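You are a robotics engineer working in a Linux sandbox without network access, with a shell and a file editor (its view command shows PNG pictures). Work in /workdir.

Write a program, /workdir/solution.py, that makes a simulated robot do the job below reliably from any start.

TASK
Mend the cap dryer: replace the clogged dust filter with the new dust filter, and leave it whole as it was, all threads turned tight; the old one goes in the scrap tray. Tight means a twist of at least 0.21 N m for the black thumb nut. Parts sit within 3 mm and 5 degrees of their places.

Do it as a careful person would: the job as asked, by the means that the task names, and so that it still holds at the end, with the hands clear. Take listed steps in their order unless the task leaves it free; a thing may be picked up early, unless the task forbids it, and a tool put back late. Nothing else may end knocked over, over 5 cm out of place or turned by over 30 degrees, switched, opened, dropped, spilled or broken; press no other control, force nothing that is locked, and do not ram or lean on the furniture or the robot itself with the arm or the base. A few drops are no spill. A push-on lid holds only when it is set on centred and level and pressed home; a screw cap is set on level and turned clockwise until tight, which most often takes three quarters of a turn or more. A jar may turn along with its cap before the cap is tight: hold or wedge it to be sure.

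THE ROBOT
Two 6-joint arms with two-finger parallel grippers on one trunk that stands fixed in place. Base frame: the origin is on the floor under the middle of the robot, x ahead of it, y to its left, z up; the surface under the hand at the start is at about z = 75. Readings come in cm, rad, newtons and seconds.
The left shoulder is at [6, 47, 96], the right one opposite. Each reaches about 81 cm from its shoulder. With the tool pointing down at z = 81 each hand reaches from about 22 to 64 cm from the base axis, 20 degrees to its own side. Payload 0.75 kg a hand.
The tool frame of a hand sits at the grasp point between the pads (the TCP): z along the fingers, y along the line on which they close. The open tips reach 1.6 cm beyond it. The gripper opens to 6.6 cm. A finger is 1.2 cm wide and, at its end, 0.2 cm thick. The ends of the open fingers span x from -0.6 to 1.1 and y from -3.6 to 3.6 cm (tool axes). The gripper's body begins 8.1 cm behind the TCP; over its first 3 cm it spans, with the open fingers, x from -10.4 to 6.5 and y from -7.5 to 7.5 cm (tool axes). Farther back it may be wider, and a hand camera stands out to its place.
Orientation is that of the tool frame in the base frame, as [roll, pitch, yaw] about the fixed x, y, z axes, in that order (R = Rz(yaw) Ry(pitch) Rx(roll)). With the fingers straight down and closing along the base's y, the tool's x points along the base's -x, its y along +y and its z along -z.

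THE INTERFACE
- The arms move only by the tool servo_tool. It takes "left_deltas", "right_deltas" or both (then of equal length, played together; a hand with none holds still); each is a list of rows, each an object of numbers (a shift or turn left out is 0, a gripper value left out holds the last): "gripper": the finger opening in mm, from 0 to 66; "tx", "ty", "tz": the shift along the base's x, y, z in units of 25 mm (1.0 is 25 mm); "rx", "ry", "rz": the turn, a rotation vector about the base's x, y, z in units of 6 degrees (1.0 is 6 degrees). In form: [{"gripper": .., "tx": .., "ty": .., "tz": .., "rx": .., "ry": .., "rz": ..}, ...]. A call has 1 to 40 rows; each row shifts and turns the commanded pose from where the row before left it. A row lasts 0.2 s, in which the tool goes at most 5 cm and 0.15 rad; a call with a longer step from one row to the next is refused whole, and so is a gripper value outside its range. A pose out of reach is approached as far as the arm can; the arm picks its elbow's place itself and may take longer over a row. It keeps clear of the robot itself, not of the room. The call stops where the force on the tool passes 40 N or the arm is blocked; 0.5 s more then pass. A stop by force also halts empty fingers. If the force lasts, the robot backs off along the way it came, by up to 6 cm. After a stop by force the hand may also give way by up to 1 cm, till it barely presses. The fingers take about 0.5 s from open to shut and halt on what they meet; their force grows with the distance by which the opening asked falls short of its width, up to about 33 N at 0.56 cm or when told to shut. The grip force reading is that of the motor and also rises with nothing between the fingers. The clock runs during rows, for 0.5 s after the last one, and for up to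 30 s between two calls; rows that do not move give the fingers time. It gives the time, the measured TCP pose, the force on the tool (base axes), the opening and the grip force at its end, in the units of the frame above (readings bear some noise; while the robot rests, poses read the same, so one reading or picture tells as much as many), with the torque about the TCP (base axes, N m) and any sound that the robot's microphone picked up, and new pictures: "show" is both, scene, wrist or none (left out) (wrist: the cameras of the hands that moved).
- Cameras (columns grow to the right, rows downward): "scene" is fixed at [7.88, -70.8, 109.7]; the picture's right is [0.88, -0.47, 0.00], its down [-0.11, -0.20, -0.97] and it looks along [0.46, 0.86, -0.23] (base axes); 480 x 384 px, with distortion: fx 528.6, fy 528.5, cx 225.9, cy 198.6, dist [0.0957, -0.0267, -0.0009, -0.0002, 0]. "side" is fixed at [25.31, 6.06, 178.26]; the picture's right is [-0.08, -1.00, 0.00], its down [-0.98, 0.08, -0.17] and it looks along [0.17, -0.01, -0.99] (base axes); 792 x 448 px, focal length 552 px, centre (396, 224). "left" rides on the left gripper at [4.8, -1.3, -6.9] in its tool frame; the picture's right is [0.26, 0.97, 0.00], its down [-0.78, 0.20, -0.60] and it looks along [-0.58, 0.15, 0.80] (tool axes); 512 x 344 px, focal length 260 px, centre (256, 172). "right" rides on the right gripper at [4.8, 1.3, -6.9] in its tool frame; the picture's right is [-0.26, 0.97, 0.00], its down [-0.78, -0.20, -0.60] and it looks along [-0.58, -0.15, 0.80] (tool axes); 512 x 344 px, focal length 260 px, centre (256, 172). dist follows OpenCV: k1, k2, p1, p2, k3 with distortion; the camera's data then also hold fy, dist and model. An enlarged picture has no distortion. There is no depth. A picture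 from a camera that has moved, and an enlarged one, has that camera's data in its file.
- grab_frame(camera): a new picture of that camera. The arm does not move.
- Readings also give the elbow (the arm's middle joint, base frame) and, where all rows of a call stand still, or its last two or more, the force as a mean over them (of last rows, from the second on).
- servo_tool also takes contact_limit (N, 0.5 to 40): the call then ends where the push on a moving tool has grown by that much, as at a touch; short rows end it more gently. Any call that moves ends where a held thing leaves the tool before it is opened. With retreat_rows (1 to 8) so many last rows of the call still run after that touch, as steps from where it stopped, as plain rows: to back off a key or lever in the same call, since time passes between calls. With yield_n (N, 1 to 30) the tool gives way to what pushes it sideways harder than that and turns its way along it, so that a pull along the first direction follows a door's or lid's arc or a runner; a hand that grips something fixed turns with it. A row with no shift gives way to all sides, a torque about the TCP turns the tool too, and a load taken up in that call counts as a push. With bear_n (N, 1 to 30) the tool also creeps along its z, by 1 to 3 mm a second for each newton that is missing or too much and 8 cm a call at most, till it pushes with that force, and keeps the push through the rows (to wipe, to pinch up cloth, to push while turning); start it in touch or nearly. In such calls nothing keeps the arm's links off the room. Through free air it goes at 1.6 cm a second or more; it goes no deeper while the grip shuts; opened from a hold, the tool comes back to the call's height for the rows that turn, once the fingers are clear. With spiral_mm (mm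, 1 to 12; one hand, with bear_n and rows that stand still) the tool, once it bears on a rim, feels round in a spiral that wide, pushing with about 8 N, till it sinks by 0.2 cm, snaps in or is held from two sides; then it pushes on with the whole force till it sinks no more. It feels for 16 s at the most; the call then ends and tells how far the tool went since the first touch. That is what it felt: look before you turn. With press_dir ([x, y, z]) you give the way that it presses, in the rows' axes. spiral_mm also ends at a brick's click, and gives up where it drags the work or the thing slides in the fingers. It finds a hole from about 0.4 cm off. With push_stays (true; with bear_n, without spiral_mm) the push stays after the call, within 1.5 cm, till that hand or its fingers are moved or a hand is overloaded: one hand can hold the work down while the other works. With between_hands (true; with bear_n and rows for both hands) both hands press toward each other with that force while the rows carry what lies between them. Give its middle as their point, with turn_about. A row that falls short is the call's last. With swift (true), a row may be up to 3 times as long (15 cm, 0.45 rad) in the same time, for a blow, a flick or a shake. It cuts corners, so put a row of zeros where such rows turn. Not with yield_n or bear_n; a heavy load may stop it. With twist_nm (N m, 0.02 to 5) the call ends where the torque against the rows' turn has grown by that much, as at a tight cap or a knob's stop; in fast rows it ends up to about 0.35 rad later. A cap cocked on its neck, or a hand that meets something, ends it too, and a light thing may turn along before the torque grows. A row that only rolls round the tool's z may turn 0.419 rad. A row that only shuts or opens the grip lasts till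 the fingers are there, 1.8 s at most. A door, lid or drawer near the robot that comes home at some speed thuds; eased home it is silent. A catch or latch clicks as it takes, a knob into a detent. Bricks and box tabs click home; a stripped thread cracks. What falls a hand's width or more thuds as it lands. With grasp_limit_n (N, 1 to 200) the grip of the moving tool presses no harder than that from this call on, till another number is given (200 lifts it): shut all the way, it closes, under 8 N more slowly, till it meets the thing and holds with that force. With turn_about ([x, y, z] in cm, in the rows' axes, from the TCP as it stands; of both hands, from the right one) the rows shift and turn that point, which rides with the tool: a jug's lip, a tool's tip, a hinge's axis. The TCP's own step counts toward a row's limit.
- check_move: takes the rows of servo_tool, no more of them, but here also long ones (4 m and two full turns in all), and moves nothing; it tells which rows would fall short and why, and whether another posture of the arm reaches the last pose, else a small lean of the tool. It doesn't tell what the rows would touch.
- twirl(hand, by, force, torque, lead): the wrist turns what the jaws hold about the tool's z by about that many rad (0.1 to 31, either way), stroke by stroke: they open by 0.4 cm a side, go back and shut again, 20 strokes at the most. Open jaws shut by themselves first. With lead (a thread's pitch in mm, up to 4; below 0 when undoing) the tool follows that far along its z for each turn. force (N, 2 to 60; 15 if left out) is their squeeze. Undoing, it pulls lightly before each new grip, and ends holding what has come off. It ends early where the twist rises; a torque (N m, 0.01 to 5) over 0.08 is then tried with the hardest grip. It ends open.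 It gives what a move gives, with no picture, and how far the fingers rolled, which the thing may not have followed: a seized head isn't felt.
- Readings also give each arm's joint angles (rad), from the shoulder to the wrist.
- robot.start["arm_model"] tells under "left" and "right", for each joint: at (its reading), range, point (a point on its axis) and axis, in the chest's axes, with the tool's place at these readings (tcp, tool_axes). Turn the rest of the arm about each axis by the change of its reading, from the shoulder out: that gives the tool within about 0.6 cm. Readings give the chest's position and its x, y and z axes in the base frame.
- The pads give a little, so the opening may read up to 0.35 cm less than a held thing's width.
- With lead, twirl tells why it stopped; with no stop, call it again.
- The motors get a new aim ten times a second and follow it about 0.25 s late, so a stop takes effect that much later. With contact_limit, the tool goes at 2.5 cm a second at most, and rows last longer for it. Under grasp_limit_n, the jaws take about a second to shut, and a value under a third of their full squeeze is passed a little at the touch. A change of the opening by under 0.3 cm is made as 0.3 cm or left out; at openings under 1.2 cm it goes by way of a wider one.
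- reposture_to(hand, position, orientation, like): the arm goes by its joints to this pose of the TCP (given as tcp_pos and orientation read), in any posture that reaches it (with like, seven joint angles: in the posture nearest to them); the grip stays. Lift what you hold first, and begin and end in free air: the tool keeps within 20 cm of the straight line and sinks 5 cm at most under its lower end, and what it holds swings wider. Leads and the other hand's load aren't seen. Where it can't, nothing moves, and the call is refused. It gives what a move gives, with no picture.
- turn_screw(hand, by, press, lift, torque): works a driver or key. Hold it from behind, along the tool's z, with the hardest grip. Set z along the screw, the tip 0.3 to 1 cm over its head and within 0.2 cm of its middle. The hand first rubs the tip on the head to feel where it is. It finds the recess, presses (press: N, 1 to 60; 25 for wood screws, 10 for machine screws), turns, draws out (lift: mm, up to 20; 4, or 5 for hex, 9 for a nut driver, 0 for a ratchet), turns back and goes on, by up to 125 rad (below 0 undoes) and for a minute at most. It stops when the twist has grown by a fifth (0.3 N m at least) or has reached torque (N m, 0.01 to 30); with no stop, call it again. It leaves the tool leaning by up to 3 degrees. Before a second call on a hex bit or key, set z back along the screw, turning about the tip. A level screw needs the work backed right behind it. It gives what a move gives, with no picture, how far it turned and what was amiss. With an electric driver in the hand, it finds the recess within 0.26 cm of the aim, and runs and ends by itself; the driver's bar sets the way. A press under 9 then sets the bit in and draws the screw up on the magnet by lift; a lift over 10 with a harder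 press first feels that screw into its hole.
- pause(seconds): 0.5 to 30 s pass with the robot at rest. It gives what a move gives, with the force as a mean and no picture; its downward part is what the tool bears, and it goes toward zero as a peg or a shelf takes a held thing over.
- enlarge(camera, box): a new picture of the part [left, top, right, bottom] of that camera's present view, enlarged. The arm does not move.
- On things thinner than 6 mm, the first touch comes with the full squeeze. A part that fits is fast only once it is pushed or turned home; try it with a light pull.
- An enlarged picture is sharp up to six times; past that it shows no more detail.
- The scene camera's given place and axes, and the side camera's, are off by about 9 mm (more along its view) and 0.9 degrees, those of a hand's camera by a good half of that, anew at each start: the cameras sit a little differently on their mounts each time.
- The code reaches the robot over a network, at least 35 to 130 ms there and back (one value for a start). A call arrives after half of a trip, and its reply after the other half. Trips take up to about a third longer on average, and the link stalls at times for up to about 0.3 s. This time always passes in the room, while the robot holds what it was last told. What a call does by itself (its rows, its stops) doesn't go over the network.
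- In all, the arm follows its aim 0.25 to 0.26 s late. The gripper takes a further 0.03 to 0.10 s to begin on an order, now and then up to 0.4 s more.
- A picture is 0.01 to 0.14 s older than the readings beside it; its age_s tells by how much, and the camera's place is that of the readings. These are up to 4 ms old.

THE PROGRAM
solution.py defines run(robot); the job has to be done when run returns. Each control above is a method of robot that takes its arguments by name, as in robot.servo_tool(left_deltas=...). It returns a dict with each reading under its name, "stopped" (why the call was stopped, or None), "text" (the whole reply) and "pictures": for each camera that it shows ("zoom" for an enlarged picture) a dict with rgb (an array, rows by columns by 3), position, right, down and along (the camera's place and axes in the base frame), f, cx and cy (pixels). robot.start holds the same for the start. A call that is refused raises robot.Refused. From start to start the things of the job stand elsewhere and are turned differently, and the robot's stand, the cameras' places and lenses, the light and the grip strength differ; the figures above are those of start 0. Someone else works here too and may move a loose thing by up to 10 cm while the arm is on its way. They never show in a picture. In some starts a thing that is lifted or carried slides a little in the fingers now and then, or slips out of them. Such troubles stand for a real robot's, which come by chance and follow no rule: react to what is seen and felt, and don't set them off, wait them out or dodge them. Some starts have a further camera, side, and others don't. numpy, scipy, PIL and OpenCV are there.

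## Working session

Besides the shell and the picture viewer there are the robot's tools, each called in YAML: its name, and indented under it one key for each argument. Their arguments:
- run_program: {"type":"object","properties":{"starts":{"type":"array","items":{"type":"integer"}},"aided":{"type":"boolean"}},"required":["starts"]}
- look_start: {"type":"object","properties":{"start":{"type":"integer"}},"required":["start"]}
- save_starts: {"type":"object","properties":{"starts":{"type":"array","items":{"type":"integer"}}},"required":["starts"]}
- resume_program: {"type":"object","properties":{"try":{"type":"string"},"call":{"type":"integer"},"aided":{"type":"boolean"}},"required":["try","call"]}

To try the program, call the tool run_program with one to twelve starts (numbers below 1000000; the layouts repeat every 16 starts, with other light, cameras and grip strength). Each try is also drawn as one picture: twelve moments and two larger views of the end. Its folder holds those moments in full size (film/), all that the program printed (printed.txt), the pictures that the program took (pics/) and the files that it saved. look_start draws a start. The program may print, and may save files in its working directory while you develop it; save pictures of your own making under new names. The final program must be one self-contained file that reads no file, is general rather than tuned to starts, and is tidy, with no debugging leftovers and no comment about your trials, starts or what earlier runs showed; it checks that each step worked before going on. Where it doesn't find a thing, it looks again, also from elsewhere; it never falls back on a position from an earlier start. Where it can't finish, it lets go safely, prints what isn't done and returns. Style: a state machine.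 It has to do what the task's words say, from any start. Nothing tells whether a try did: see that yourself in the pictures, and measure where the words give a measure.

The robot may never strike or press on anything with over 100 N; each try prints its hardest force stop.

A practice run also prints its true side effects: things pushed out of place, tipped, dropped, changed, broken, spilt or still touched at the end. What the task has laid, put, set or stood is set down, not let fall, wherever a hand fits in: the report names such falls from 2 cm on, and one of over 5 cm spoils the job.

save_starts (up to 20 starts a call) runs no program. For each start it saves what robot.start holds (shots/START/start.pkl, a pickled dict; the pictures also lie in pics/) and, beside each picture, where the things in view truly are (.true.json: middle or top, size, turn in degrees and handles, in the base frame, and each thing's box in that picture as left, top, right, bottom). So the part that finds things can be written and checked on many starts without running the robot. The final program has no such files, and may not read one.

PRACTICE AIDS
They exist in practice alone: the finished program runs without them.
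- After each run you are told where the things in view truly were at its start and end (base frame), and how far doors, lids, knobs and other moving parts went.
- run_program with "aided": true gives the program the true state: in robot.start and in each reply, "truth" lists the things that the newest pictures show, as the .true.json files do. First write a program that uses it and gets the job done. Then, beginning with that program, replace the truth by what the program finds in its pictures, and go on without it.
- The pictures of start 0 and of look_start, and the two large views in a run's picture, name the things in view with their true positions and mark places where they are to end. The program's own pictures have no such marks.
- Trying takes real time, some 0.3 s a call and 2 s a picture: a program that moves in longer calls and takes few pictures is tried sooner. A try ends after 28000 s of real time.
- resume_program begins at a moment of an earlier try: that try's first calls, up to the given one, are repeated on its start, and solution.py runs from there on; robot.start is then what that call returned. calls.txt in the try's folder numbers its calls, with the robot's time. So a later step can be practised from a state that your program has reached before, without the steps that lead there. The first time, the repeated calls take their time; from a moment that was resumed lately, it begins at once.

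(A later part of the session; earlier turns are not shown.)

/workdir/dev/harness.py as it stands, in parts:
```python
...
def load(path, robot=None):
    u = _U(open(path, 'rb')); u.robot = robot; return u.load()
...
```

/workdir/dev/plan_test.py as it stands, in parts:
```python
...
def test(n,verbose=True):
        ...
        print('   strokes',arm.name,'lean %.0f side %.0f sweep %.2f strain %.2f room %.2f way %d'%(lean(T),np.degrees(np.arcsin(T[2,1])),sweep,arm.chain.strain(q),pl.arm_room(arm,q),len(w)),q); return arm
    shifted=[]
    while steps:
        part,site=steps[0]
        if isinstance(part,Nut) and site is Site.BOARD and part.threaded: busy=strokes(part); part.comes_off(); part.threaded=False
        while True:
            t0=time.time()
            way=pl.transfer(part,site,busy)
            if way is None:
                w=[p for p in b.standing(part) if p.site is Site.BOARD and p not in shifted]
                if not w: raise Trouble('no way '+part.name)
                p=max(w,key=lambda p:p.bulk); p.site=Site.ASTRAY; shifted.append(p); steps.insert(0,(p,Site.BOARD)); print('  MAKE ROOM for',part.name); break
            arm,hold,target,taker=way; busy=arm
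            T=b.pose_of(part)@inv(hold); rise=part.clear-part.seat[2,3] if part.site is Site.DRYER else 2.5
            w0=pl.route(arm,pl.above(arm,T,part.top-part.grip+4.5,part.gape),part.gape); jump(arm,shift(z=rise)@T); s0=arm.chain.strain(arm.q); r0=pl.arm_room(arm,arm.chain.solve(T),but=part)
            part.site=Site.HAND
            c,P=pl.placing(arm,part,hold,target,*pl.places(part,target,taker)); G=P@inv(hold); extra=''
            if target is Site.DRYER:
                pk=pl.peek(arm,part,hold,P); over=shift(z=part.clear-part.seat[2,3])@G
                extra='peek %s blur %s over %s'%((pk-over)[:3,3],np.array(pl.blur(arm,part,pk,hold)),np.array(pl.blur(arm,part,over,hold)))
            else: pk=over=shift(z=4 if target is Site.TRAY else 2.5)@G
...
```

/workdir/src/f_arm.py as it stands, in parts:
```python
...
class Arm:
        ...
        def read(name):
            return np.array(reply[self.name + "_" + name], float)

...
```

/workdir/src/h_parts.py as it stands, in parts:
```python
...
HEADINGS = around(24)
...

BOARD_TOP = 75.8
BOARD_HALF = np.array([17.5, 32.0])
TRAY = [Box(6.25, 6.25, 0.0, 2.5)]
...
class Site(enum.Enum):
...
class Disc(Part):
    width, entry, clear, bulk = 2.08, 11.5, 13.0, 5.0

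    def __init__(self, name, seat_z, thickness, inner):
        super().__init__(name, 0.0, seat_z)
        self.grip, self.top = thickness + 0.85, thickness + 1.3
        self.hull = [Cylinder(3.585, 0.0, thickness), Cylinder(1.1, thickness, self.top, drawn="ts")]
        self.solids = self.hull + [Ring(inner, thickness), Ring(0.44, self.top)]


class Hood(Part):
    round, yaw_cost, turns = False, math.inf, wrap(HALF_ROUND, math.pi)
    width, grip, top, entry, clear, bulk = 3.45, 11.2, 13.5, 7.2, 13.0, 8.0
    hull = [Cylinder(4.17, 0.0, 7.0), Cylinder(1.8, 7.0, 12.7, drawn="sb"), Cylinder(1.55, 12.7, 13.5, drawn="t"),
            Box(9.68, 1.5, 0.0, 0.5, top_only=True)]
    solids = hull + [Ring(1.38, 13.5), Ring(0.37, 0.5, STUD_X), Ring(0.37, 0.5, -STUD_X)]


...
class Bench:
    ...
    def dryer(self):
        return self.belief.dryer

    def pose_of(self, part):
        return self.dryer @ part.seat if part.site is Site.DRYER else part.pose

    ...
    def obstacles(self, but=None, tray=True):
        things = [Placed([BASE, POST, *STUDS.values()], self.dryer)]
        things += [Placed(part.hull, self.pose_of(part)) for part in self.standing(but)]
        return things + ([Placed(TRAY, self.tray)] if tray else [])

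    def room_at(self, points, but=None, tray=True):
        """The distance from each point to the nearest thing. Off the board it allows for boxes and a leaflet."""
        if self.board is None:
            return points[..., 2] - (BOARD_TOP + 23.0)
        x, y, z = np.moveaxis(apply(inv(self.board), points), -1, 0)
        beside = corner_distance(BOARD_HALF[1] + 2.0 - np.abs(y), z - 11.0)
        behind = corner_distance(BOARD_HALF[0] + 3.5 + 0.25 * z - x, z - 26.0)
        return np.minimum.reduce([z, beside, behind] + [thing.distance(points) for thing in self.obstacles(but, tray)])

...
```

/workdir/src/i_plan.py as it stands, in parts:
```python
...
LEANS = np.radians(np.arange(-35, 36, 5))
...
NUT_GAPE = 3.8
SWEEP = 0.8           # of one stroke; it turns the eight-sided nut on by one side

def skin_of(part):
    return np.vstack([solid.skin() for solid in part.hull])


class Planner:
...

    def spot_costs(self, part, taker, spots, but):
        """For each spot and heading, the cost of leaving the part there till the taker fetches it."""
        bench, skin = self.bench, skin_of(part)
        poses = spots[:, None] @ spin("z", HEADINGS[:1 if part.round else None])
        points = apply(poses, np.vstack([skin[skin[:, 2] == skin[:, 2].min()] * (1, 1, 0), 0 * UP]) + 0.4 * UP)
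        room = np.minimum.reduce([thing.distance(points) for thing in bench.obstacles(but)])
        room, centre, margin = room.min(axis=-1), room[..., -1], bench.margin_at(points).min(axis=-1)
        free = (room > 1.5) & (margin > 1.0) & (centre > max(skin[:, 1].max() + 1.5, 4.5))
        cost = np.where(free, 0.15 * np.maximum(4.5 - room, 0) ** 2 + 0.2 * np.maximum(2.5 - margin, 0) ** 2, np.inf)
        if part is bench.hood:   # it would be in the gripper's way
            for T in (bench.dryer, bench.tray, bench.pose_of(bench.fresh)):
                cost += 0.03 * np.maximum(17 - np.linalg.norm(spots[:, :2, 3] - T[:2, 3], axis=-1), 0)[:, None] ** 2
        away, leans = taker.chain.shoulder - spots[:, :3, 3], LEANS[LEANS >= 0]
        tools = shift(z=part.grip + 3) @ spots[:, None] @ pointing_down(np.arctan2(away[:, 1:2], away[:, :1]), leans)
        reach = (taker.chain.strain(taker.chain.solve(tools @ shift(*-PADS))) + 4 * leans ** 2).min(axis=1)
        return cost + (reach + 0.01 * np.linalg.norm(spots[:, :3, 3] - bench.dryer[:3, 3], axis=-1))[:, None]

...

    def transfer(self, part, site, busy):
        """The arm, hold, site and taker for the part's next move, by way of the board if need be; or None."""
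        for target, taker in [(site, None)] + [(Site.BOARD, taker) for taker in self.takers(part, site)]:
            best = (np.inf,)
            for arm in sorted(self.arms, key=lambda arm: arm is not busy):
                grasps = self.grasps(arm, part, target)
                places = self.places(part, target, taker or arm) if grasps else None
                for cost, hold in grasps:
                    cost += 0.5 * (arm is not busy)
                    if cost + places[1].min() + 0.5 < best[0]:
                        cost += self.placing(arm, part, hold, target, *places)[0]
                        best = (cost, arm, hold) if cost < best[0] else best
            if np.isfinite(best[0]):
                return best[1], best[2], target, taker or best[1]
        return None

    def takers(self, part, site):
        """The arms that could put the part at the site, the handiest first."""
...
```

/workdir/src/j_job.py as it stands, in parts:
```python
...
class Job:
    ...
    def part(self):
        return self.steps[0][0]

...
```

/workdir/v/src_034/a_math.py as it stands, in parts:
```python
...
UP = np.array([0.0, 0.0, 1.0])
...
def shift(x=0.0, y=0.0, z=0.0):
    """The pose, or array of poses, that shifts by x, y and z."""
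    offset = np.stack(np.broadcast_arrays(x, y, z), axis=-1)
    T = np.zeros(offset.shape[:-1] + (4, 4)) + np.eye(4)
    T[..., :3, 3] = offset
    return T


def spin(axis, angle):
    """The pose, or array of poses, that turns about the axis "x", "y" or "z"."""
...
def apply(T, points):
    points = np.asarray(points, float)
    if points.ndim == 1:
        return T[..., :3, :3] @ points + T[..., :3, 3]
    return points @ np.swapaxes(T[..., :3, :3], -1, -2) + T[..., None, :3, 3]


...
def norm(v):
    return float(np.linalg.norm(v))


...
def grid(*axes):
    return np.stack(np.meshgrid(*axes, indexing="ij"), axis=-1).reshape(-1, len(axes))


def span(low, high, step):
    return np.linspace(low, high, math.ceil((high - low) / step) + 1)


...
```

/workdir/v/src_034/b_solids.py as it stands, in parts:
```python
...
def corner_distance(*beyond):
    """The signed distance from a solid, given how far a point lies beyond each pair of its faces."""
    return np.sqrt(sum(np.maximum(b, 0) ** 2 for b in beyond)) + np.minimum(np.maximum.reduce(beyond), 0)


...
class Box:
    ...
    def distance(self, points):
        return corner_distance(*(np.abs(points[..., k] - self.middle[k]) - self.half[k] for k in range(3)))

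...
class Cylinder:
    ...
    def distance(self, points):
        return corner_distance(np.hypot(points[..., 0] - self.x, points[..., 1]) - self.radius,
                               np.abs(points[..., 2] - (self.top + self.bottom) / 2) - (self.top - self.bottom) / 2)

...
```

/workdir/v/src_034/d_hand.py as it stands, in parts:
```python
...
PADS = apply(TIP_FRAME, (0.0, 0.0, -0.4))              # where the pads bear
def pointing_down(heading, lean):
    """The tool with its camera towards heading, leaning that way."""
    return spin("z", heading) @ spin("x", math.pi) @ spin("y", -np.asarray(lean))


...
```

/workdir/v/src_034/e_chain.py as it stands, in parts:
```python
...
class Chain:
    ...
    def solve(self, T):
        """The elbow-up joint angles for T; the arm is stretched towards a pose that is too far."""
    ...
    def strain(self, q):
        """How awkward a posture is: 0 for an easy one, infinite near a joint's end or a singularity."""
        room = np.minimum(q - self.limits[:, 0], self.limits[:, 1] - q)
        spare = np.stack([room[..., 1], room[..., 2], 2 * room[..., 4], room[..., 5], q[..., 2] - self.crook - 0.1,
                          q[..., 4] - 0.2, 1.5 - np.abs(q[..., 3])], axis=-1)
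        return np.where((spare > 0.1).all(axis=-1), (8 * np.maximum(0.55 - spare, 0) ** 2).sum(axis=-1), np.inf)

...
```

View /workdir/v/m.png

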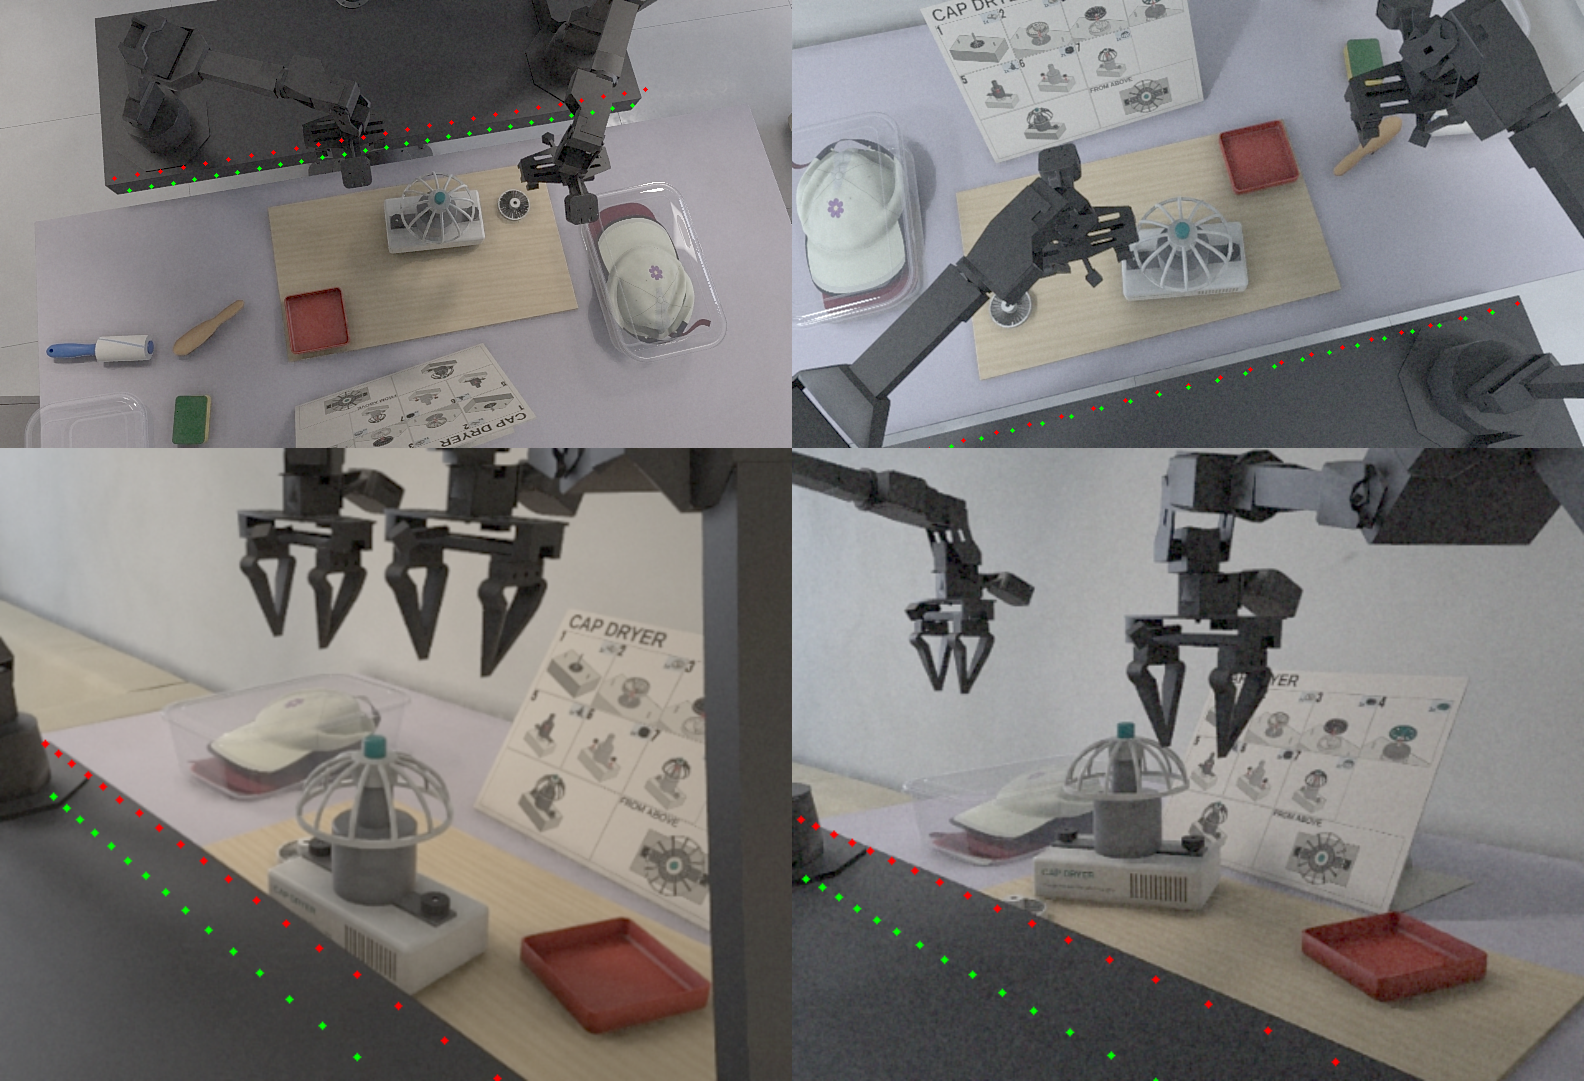

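```bash
cd /workdir && python3 - <<'E'
import json,glob,numpy as np
for n in range(16):
    seen={}
    for f in glob.glob(f'shots/{n}/pics/*.true.json'):
        for t in json.load(open(f))['things']: seen[t['name']]=t
    b=seen['cap dryer board']; a=np.radians(b['yaw']+90); R=np.array([[np.cos(a),np.sin(a)],[-np.sin(a),np.cos(a)]])
    out=[]
    for k,t in seen.items():
        if 'centre' not in t or 'size' not in t: continue
        c=R@(np.array(t['centre'][:2])-b['centre'][:2]); y=np.radians(t['yaw'])-a; s=np.array(t['size'])/2
        ex=abs(np.cos(y))*s[0]+abs(np.sin(y))*s[1]; ey=abs(np.sin(y))*s[0]+abs(np.cos(y))*s[1]
        gap=max(abs(c[0])-ex-17.5,abs(c[1])-ey-32)
        if -3<gap<12 and (abs(c[0])>17.5 or abs(c[1])>32): out.append('%s c(%.0f,%.0f) gap %.1f top %.1f'%(k[:8],*c,gap,t['centre'][2]+s[2]-75.8))
    print(n,'front %.1f'%(b['centre'][0]-17.5),'; '.join(out))
print(seen.keys())
E
```

```text
0 front 27.5 
1 front 22.6 box lid c(16,51) gap 6.4 top 10.0; storage  c(16,51) gap 6.9 top 9.2
2 front 24.0 cap brus c(10,-43) gap 2.0 top 2.4
3 front 25.6 cap brus c(7,-45) gap 4.5 top 2.4; cap drye c(33,4) gap 4.0 top 25.8
4 front 19.1 cap drye c(34,-6) gap 6.7 top 25.8; box lid c(15,48) gap 3.9 top 10.0
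5 front 22.3 cap brus c(11,-44) gap 3.4 top 2.4
6 front 23.9 cap drye c(35,-2) gap 7.3 top 25.8
7 front 26.0 box lid c(13,46) gap 2.1 top 10.0; storage  c(13,46) gap 2.6 top 9.2
8 front 19.8 cap brus c(9,-46) gap 5.2 top 2.4
9 front 25.3 box lid c(15,45) gap 1.7 top 10.0; storage  c(15,45) gap 2.1 top 9.2
10 front 27.0 cap brus c(12,-43) gap 2.7 top 2.4
11 front 29.7 box lid c(14,50) gap 5.2 top 10.0; storage  c(14,50) gap 5.7 top 9.2
12 front 19.0 box lid c(15,49) gap 4.5 top 10.0; cap brus c(9,-45) gap 4.2 top 2.4
13 front 19.9 box lid c(15,50) gap 5.9 top 10.0; storage  c(15,50) gap 6.3 top 9.2
14 front 18.5 
15 front 20.7 cap brus c(8,-45) gap 4.4 top 2.4; cap drye c(32,10) gap 3.1 top 25.8
dict_keys(['dryer base', 'dust filter', 'air hood', 'dome cage', 'black thumb nut', 'dryer scrap', 'scrap tray', 'cap dryer board', 'cap brush', 'cap dryer leaflet'])
```

```bash
cd /workdir && python3 - <<'E'
def sub(path, old, new):
    s=open(path).read(); assert s.count(old)==1,(old,s.count(old)); open(path,'w').write(s.replace(old,new))
def between(path,a,b,new):
    s=open(path).read(); i=s.index(a); j=s.index(b,i) if b else len(s); open(path,'w').write(s[:i]+new+s[j:])
H='src/h_parts.py'; P='src/i_plan.py'; J='src/j_job.py'
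between(H,"    def room_at(",None,'''    def surroundings(self, points):
        """The distance from each point to the robot's platform, and to where boxes or a leaflet may stand."""
        x, y, z = np.moveaxis(apply(inv(self.board), points), -1, 0)
        return np.minimum.reduce([corner_distance(points[..., 0] - PLATFORM[0], points[..., 2] - PLATFORM[1]),
                                  corner_distance(BOARD_HALF[1] + 2.0 - np.abs(y), z - 10.6),
                                  corner_distance(BOARD_HALF[0] + 3.5 + 0.25 * z - x, z - 26.0)])

    def room_at(self, points, but=None, tray=True):
        """The distance from each point to the nearest thing."""
        if self.board is None:
            return points[..., 2] - (BOARD_TOP + 23.0)
        return np.minimum.reduce([points[..., 2] - BOARD_TOP, self.surroundings(points)]
                                 + [thing.distance(points) for thing in self.obstacles(but, tray)])

    def margin_at(self, points):
        """How far each point lies within the board's edge."""
        return (BOARD_HALF - np.abs(apply(inv(self.board), points)[..., :2])).min(axis=-1)
''')
sub(H,"BOARD_TOP = 75.8\n","PLATFORM = (17.3, 83.7)   # x and z of the front edge of the robot's own stand\nBOARD_TOP = 75.8\n")
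sub(H,"clear, bulk = 2.08, 11.5, 13.0, 5.0","clear, bulk = 2.08, 11.5, 13.0, 4.5")
sub(H,"7.2, 13.0, 8.0","7.2, 13.0, 7.0")
between(P,"    def spot_costs(","    def transfer(",'''    def reach_costs(self, arm, part, spots):
        """How awkward it is for the arm to take the part from each spot."""
        away, leans = arm.chain.shoulder - spots[:, :3, 3], LEANS[LEANS >= 0]
        tools = shift(z=part.grip + 3) @ spots[:, None] @ pointing_down(np.arctan2(away[:, 1:2], away[:, :1]), leans)
        return (arm.chain.strain(arm.chain.solve(tools @ shift(*-PADS))) + 4 * leans ** 2).min(axis=1)

    def spot_costs(self, part, spots, but):
        """For each spot and heading, how tight a place it is for the part."""
        bench, skin, middles = self.bench, skin_of(part), spots[:, :3, 3] + 0.4 * UP

        def room_at(points):
            return np.minimum.reduce([thing.distance(points) for thing in bench.obstacles(but)]
                                     + [bench.surroundings(points) + 0.5])

        radius, cost = part.hull[0].radius, np.full((len(spots), len(HEADINGS)), np.inf)
        margin = bench.margin_at(middles) - 0.55 * radius
        free = (room_at(middles) > max(radius + 1.2, 4.0)) & (margin > 1.0)
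        poses = spots[free, None] @ spin("z", HEADINGS[:1 if part.round else None])
        room = room_at(apply(poses, skin[skin[:, 2] == skin[:, 2].min()] * (1, 1, 0) + 0.4 * UP)).min(axis=-1)
        cost[free] = np.where(room > 1.2, 0.12 * np.maximum(4.0 - room, 0) ** 2, np.inf)
        extra = 0.1 * np.maximum(3.5 - margin, 0) ** 2 + 0.01 * np.linalg.norm(middles - bench.dryer[:3, 3], axis=-1)
        if part is bench.hood:   # it would be in the gripper's way
            for T in (bench.dryer, bench.tray, bench.pose_of(bench.fresh)):
                extra += 0.03 * np.maximum(16 - np.linalg.norm(spots[:, :2, 3] - T[:2, 3], axis=-1), 0) ** 2
        return cost + extra[:, None]

    def crowding(self, part, spots):
        """For each spot of the part, the least cost found for then parking the parts that are still to come off."""
        bench, waiting = self.bench, []
        for later in [bench.hood, bench.clogged, bench.guard, bench.charcoal, *bench.nuts]:
            if later is part or later.site is not Site.DRYER or bench.fresh.site is Site.DRYER:
                continue
            arms = self.takers(later, Site.DRYER)
            reach = np.min([self.reach_costs(arm, later, spots) for arm in arms[:1] or self.arms], axis=0)
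            if later is bench.clogged:   # it needs a spot only if it has to change hands
                scrappers = self.takers(later, Site.TRAY)
                if not scrappers or set(arms) & set(scrappers):
                    continue
                reach += self.reach_costs(scrappers[0], later, spots)
            waiting.append((later.bulk, reach + self.spot_costs(later, spots, part).min(axis=1)))
        apart = np.linalg.norm(spots[:, None, :2, 3] - spots[:, :2, 3], axis=-1)
        best, dice = np.full(len(spots), np.inf), np.random.default_rng(0)
        for _ in range(24):
            room, total = apart - part.bulk, np.zeros(len(spots))
            for bulk, cost in waiting:
                usable = np.flatnonzero(np.isfinite(cost))
                if len(usable):
                    offers = np.where(room[:, usable] > bulk, cost[usable], CROWDED)
                    pick = (offers + spots[usable, :2, 3] @ dice.normal(0, 0.06, 2)).argmin(axis=1)
                    total += offers[np.arange(len(spots)), pick]
                    room = np.minimum(room, apart[usable[pick]] - bulk)
                else:
                    total += CROWDED
            best = np.minimum(best, total)
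        return best

    def free_spots(self, part, taker):
        """Poses on the board where the part may wait till the taker fetches it, with their costs."""
        x, y = grid(span(-15, 15, 1.5), span(-30, 30, 1.5)).T
        spots = shift(*apply(self.bench.board, np.c_[x, y, 0 * x]).T[:2], BOARD_TOP)
        crowding = self.crowding(part, spots)
        if part is self.bench.cage and part.pose is None:   # where it is in the way, the other arm can move it on
            handed_on = np.max([self.reach_costs(arm, part, spots) for arm in self.arms], axis=0)
            crowding = np.minimum(crowding, handed_on + CROWDED)
        cost = self.spot_costs(part, spots, part) + (self.reach_costs(taker, part, spots) + crowding)[:, None]
        return (spots[:, None] @ spin("z", HEADINGS)).reshape(-1, 4, 4), cost.ravel()

''')
sub(P,"SWEEP = 0.8 ","CROWDED = 9.0         # the cost of having to make room\nSWEEP = 0.8 ")
sub(P,"                return best[1], best[2], target, taker or best[1]\n        return None","                return (*best, target, taker or best[1])\n        return np.inf, None, None, None, None")
sub(P,'''"""The arm, hold, site and taker for the part's next move, by way of the board if need be; or None."""''','''"""The cost, arm, hold, site and taker of the part's next move; by way of the board if need be."""''')
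T='dev/plan_test.py'
sub(T,"if way is None:\n","if not np.isfinite(way[0]) or (way[0]>CROWDED and b.cage.site is Site.BOARD and part is not b.cage and not shifted):\n                way=None\n")
sub(T,"arm,hold,target,taker=way;","c0,arm,hold,target,taker=way;")
E
(bash /tmp/pt.sh 1 6 & bash /tmp/pt.sh 11 13; wait); for n in 1 6 11 13; do grep -v strokes v/plan_$n.txt | cut -c1-118; done
```

```text
LAYOUT 1
 dome cage           left  -> BOARD lean  5 strain 0.0 0.0 room 8.5 5.0 cost 4.3 at [30.  8.] ways 1 3 top 22 13.9s 
 first thumb nut     left  -> BOARD lean  5 strain 0.0 0.0 room 1.7 2.0 cost 4.5 at [27. 20.] ways 3 3 top 12 8.5s 
 second thumb nut    left  -> BOARD lean 10 strain 0.2 0.0 room 1.2 1.5 cost 3.8 at [34. 20.] ways 1 3 top 22 9.5s 
 air hood            left  -> BOARD lean 10 strain 0.0 0.3 room 12.7 11.0 cost 4.0 at [30. -7.] ways 2 3 top 15 9.6s 
 filter guard        left  -> BOARD lean  0 strain 0.0 0.1 room 7.4 1.3 cost 4.3 at [54. 27.] ways 2 3 top 15 8.7s 
  MAKE ROOM for charcoal filter
 dome cage           right -> BOARD lean 10 strain 0.3 0.0 room 7.6 5.7 cost 1.1 at [ 33. -22.] ways 1 3 top 16 6.9s 
 charcoal filter     left  -> BOARD lean  0 strain 0.0 0.0 room 5.8 5.1 cost 0.7 at [31. 12.] ways 2 3 top 15 5.0s 
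 clogged dust filter left  -> BOARD lean  0 strain 0.0 0.0 room 3.9 2.3 cost 0.6 at [27.  3.] ways 3 3 top 15 5.3s 
 clogged dust filter right -> TRAY  lean  5 strain 0.1 0.0 room 2.8 1.8 cost 0.0 at [ 50. -24.] ways 3 3 top 16 5.5s 
 new dust filter     left  -> DRYER lean  0 strain 0.0 0.0 room 1.4 3.9 cost 0.5 at [46. 12.] ways 1 2 top 14 5.9s pee
 charcoal filter     left  -> DRYER lean  0 strain 0.0 0.0 room 4.5 5.8 cost 0.5 at [46. 12.] ways 1 3 top 15 5.0s pee
 filter guard        left  -> DRYER lean 10 strain 0.0 0.0 room 1.1 7.5 cost 0.6 at [46. 12.] ways 1 3 top 15 7.8s pee
 air hood            left  -> DRYER lean 10 strain 0.3 0.0 room 13.0 12.7 cost 1.0 at [46. 12.] ways 1 3 top 15 5.3s p
 first thumb nut     left  -> DRYER lean  5 strain 0.0 0.0 room 2.4 1.7 cost 0.9 at [45. 21.] ways 2 3 top 12 4.7s pee
 second thumb nut    left  -> DRYER lean 10 strain 0.0 0.2 room 1.8 1.2 cost 1.6 at [46.  4.] ways 3 2 top 10 5.1s pee
 dome cage           right -> BOARD lean  0 strain 0.0 0.0 room 7.0 9.3 cost 0.3 at [30. -1.] ways 1 1 top 2 4.8s 
 dome cage           left  -> DRYER lean 10 strain 0.0 0.0 room 5.0 8.9 cost 1.2 at [46. 12.] ways 2 2 top 21 3.5s pee
LAYOUT 6
 dome cage           left  -> BOARD lean 20 strain 0.0 0.1 room 8.9 8.8 cost 2.6 at [31. -9.] ways 1 3 top 24 7.9s 
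 first thumb nut     left  -> BOARD lean  5 strain 0.0 0.0 room 1.7 2.3 cost 1.7 at [36. 11.] ways 3 3 top 16 6.8s 
 second thumb nut    right -> BOARD lean 25 strain 0.3 0.0 room 4.2 2.5 cost 2.0 at [44. -9.] ways 3 2 top 9 8.0s 
 air hood            left  -> BOARD lean 15 strain 0.1 0.0 room 12.7 8.8 cost 1.5 at [30. 18.] ways 2 3 top 15 5.4s 
 filter guard        left  -> BOARD lean 10 strain 0.0 0.0 room 7.4 2.3 cost 2.1 at [39. 17.] ways 2 3 top 15 4.1s 
 charcoal filter     left  -> BOARD lean 10 strain 0.0 0.0 room 5.9 3.1 cost 1.2 at [54. 27.] ways 2 3 top 15 3.6s 
 clogged dust filter left  -> BOARD lean 10 strain 0.0 0.0 room 4.3 5.2 cost 1.0 at [37.  3.] ways 3 3 top 15 7.2s 
 clogged dust filter right -> TRAY  lean 15 strain 0.2 0.0 room 2.6 2.0 cost 0.0 at [ 51. -20.] ways 3 3 top 8 4.5s 
 new dust filter     left  -> DRYER lean 10 strain 0.0 0.0 room 2.1 4.3 cost 0.6 at [49.  9.] ways 2 3 top 15 4.8s pee
 charcoal filter     left  -> DRYER lean 10 strain 0.0 0.0 room 3.1 5.9 cost 0.6 at [49.  9.] ways 1 3 top 15 3.8s pee
 filter guard        left  -> DRYER lean 10 strain 0.0 0.0 room 2.3 7.4 cost 0.6 at [49.  9.] ways 2 3 top 15 3.7s pee
 air hood            left  -> DRYER lean 15 strain 0.0 0.1 room 8.8 12.7 cost 1.1 at [49.  9.] ways 1 3 top 16 3.6s pe
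 first thumb nut     left  -> DRYER lean  5 strain 0.0 0.0 room 2.8 1.7 cost 0.9 at [50. 18.] ways 1 3 top 16 3.9s pee
 second thumb nut    right -> DRYER lean 25 strain 0.0 0.3 room 2.5 4.2 cost 1.2 at [49.  1.] ways 2 1 top 10 5.1s pee
 dome cage           left  -> DRYER lean 20 strain 0.1 0.0 room 8.8 8.9 cost 1.2 at [49.  9.] ways 3 3 top 23 3.5s pee
LAYOUT 11
 dome cage           left  -> BOARD lean 15 strain 0.0 0.0 room 8.9 7.2 cost 6.5 at [35.  3.] ways 1 3 top 22 13.3s 
 first thumb nut     left  -> BOARD lean  5 strain 0.0 0.0 room 2.6 4.6 cost 6.2 at [32. 15.] ways 1 3 top 16 6.7s 
 second thumb nut    left  -> BOARD lean 10 strain 0.1 0.0 room 1.7 2.7 cost 6.0 at [34. 28.] ways 3 3 top 15 8.8s 
  MAKE ROOM for air hood
 dome cage           right -> BOARD lean 10 strain 0.1 0.0 room 10.1 4.2 cost 2.9 at [ 38. -21.] ways 1 1 top 2 16.0s 
 air hood            left  -> BOARD lean 10 strain 0.0 0.0 room 12.1 14.0 cost 2.5 at [35.  6.] ways 1 3 top 15 7.9s 
 filter guard        left  -> BOARD lean  5 strain 0.0 0.0 room 7.4 1.2 cost 3.0 at [44. 28.] ways 2 3 top 15 5.0s 
 charcoal filter     left  -> BOARD lean  5 strain 0.0 0.7 room 5.8 3.0 cost 3.8 at [34. -5.] ways 2 3 top 17 6.8s 
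  MAKE ROOM for clogged dust filter
 air hood            left  -> BOARD lean 10 strain 0.0 0.0 room 10.2 11.2 cost 1.8 at [35.  6.] ways 2 1 top 2 10.1s 
 clogged dust filter left  -> BOARD lean 10 strain 0.0 1.5 room 4.3 1.2 cost 2.9 at [43. -3.] ways 3 3 top 15 6.7s 
 clogged dust filter right -> TRAY  lean 15 strain 0.1 0.1 room 2.9 2.8 cost 0.2 at [ 55. -16.] ways 3 3 top 8 4.9s 
 new dust filter     left  -> DRYER lean  5 strain 0.0 0.0 room 5.4 4.1 cost 0.6 at [52. 16.] ways 3 3 top 15 6.9s pee
 charcoal filter     left  -> DRYER lean 10 strain 0.3 0.0 room 2.4 5.9 cost 0.5 at [52. 16.] ways 2 3 top 17 4.5s pee
 filter guard        left  -> DRYER lean 10 strain 0.0 0.0 room 1.9 7.5 cost 0.5 at [52. 16.] ways 1 3 top 15 3.5s pee
 air hood            left  -> DRYER lean 10 strain 0.0 0.0 room 14.2 12.1 cost 1.4 at [52. 16.] ways 1 2 top 14 6.5s p
 first thumb nut     left  -> DRYER lean  5 strain 0.0 0.0 room 4.0 2.6 cost 1.0 at [55. 24.] ways 1 3 top 12 5.7s pee
 second thumb nut    left  -> DRYER lean 15 strain 0.0 0.0 room 2.1 2.5 cost 0.9 at [49.  9.] ways 3 2 top 10 4.6s pee
 dome cage           right -> BOARD lean  0 strain 0.0 0.1 room 6.2 11.7 cost 0.6 at [37. -2.] ways 1 3 top 5 4.6s 
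 dome cage           left  -> DRYER lean 20 strain 0.3 0.0 room 4.9 8.9 cost 1.2 at [52. 16.] ways 1 2 top 21 3.8s pee
LAYOUT 13
 dome cage           left  -> BOARD lean  0 strain 0.0 0.0 room 8.6 8.8 cost 1.6 at [29.  0.] ways 1 3 top 22 6.8s 
 first thumb nut     left  -> BOARD lean  5 strain 0.0 0.0 room 1.7 1.8 cost 1.5 at [33. 20.] ways 3 3 top 18 6.1s 
 second thumb nut    left  -> BOARD lean  0 strain 0.0 0.0 room 1.7 3.8 cost 1.2 at [36. 14.] ways 1 3 top 11 4.8s 
 air hood            left  -> BOARD lean 10 strain 0.0 0.0 room 9.6 8.8 cost 1.2 at [46.  9.] ways 2 3 top 15 5.2s 
 filter guard        left  -> BOARD lean  0 strain 0.0 0.0 room 7.4 2.6 cost 0.8 at [25. 15.] ways 2 3 top 15 3.6s 
 charcoal filter     left  -> BOARD lean  0 strain 0.0 0.0 room 5.8 1.4 cost 0.6 at [50. 38.] ways 1 3 top 15 3.6s 
 clogged dust filter left  -> TRAY  lean 30 strain 0.0 1.2 room 3.4 1.3 cost 1.4 at [45. -6.] ways 3 3 top 19 3.6s 
 new dust filter     left  -> DRYER lean  5 strain 0.0 0.0 room 3.6 3.8 cost 0.5 at [42. 28.] ways 3 3 top 15 4.0s pee
 charcoal filter     left  -> DRYER lean  0 strain 0.0 0.0 room 1.4 5.8 cost 0.5 at [42. 28.] ways 2 3 top 15 3.8s pee
 filter guard        left  -> DRYER lean  0 strain 0.0 0.0 room 2.6 7.4 cost 0.5 at [42. 28.] ways 1 3 top 15 3.1s pee
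 air hood            left  -> DRYER lean 10 strain 0.0 0.0 room 8.8 9.6 cost 1.0 at [42. 28.] ways 1 3 top 15 4.5s pee
 first thumb nut     left  -> DRYER lean  5 strain 0.0 0.0 room 1.8 1.7 cost 0.9 at [38. 35.] ways 2 3 top 18 3.9s pee
 second thumb nut    left  -> DRYER lean  0 strain 0.0 0.0 room 3.0 1.7 cost 1.0 at [46. 21.] ways 3 3 top 12 4.9s pee
 dome cage           left  -> DRYER lean  0 strain 0.0 0.0 room 8.9 8.6 cost 1.2 at [42. 28.] ways 1 2 top 21 2.9s pee
```

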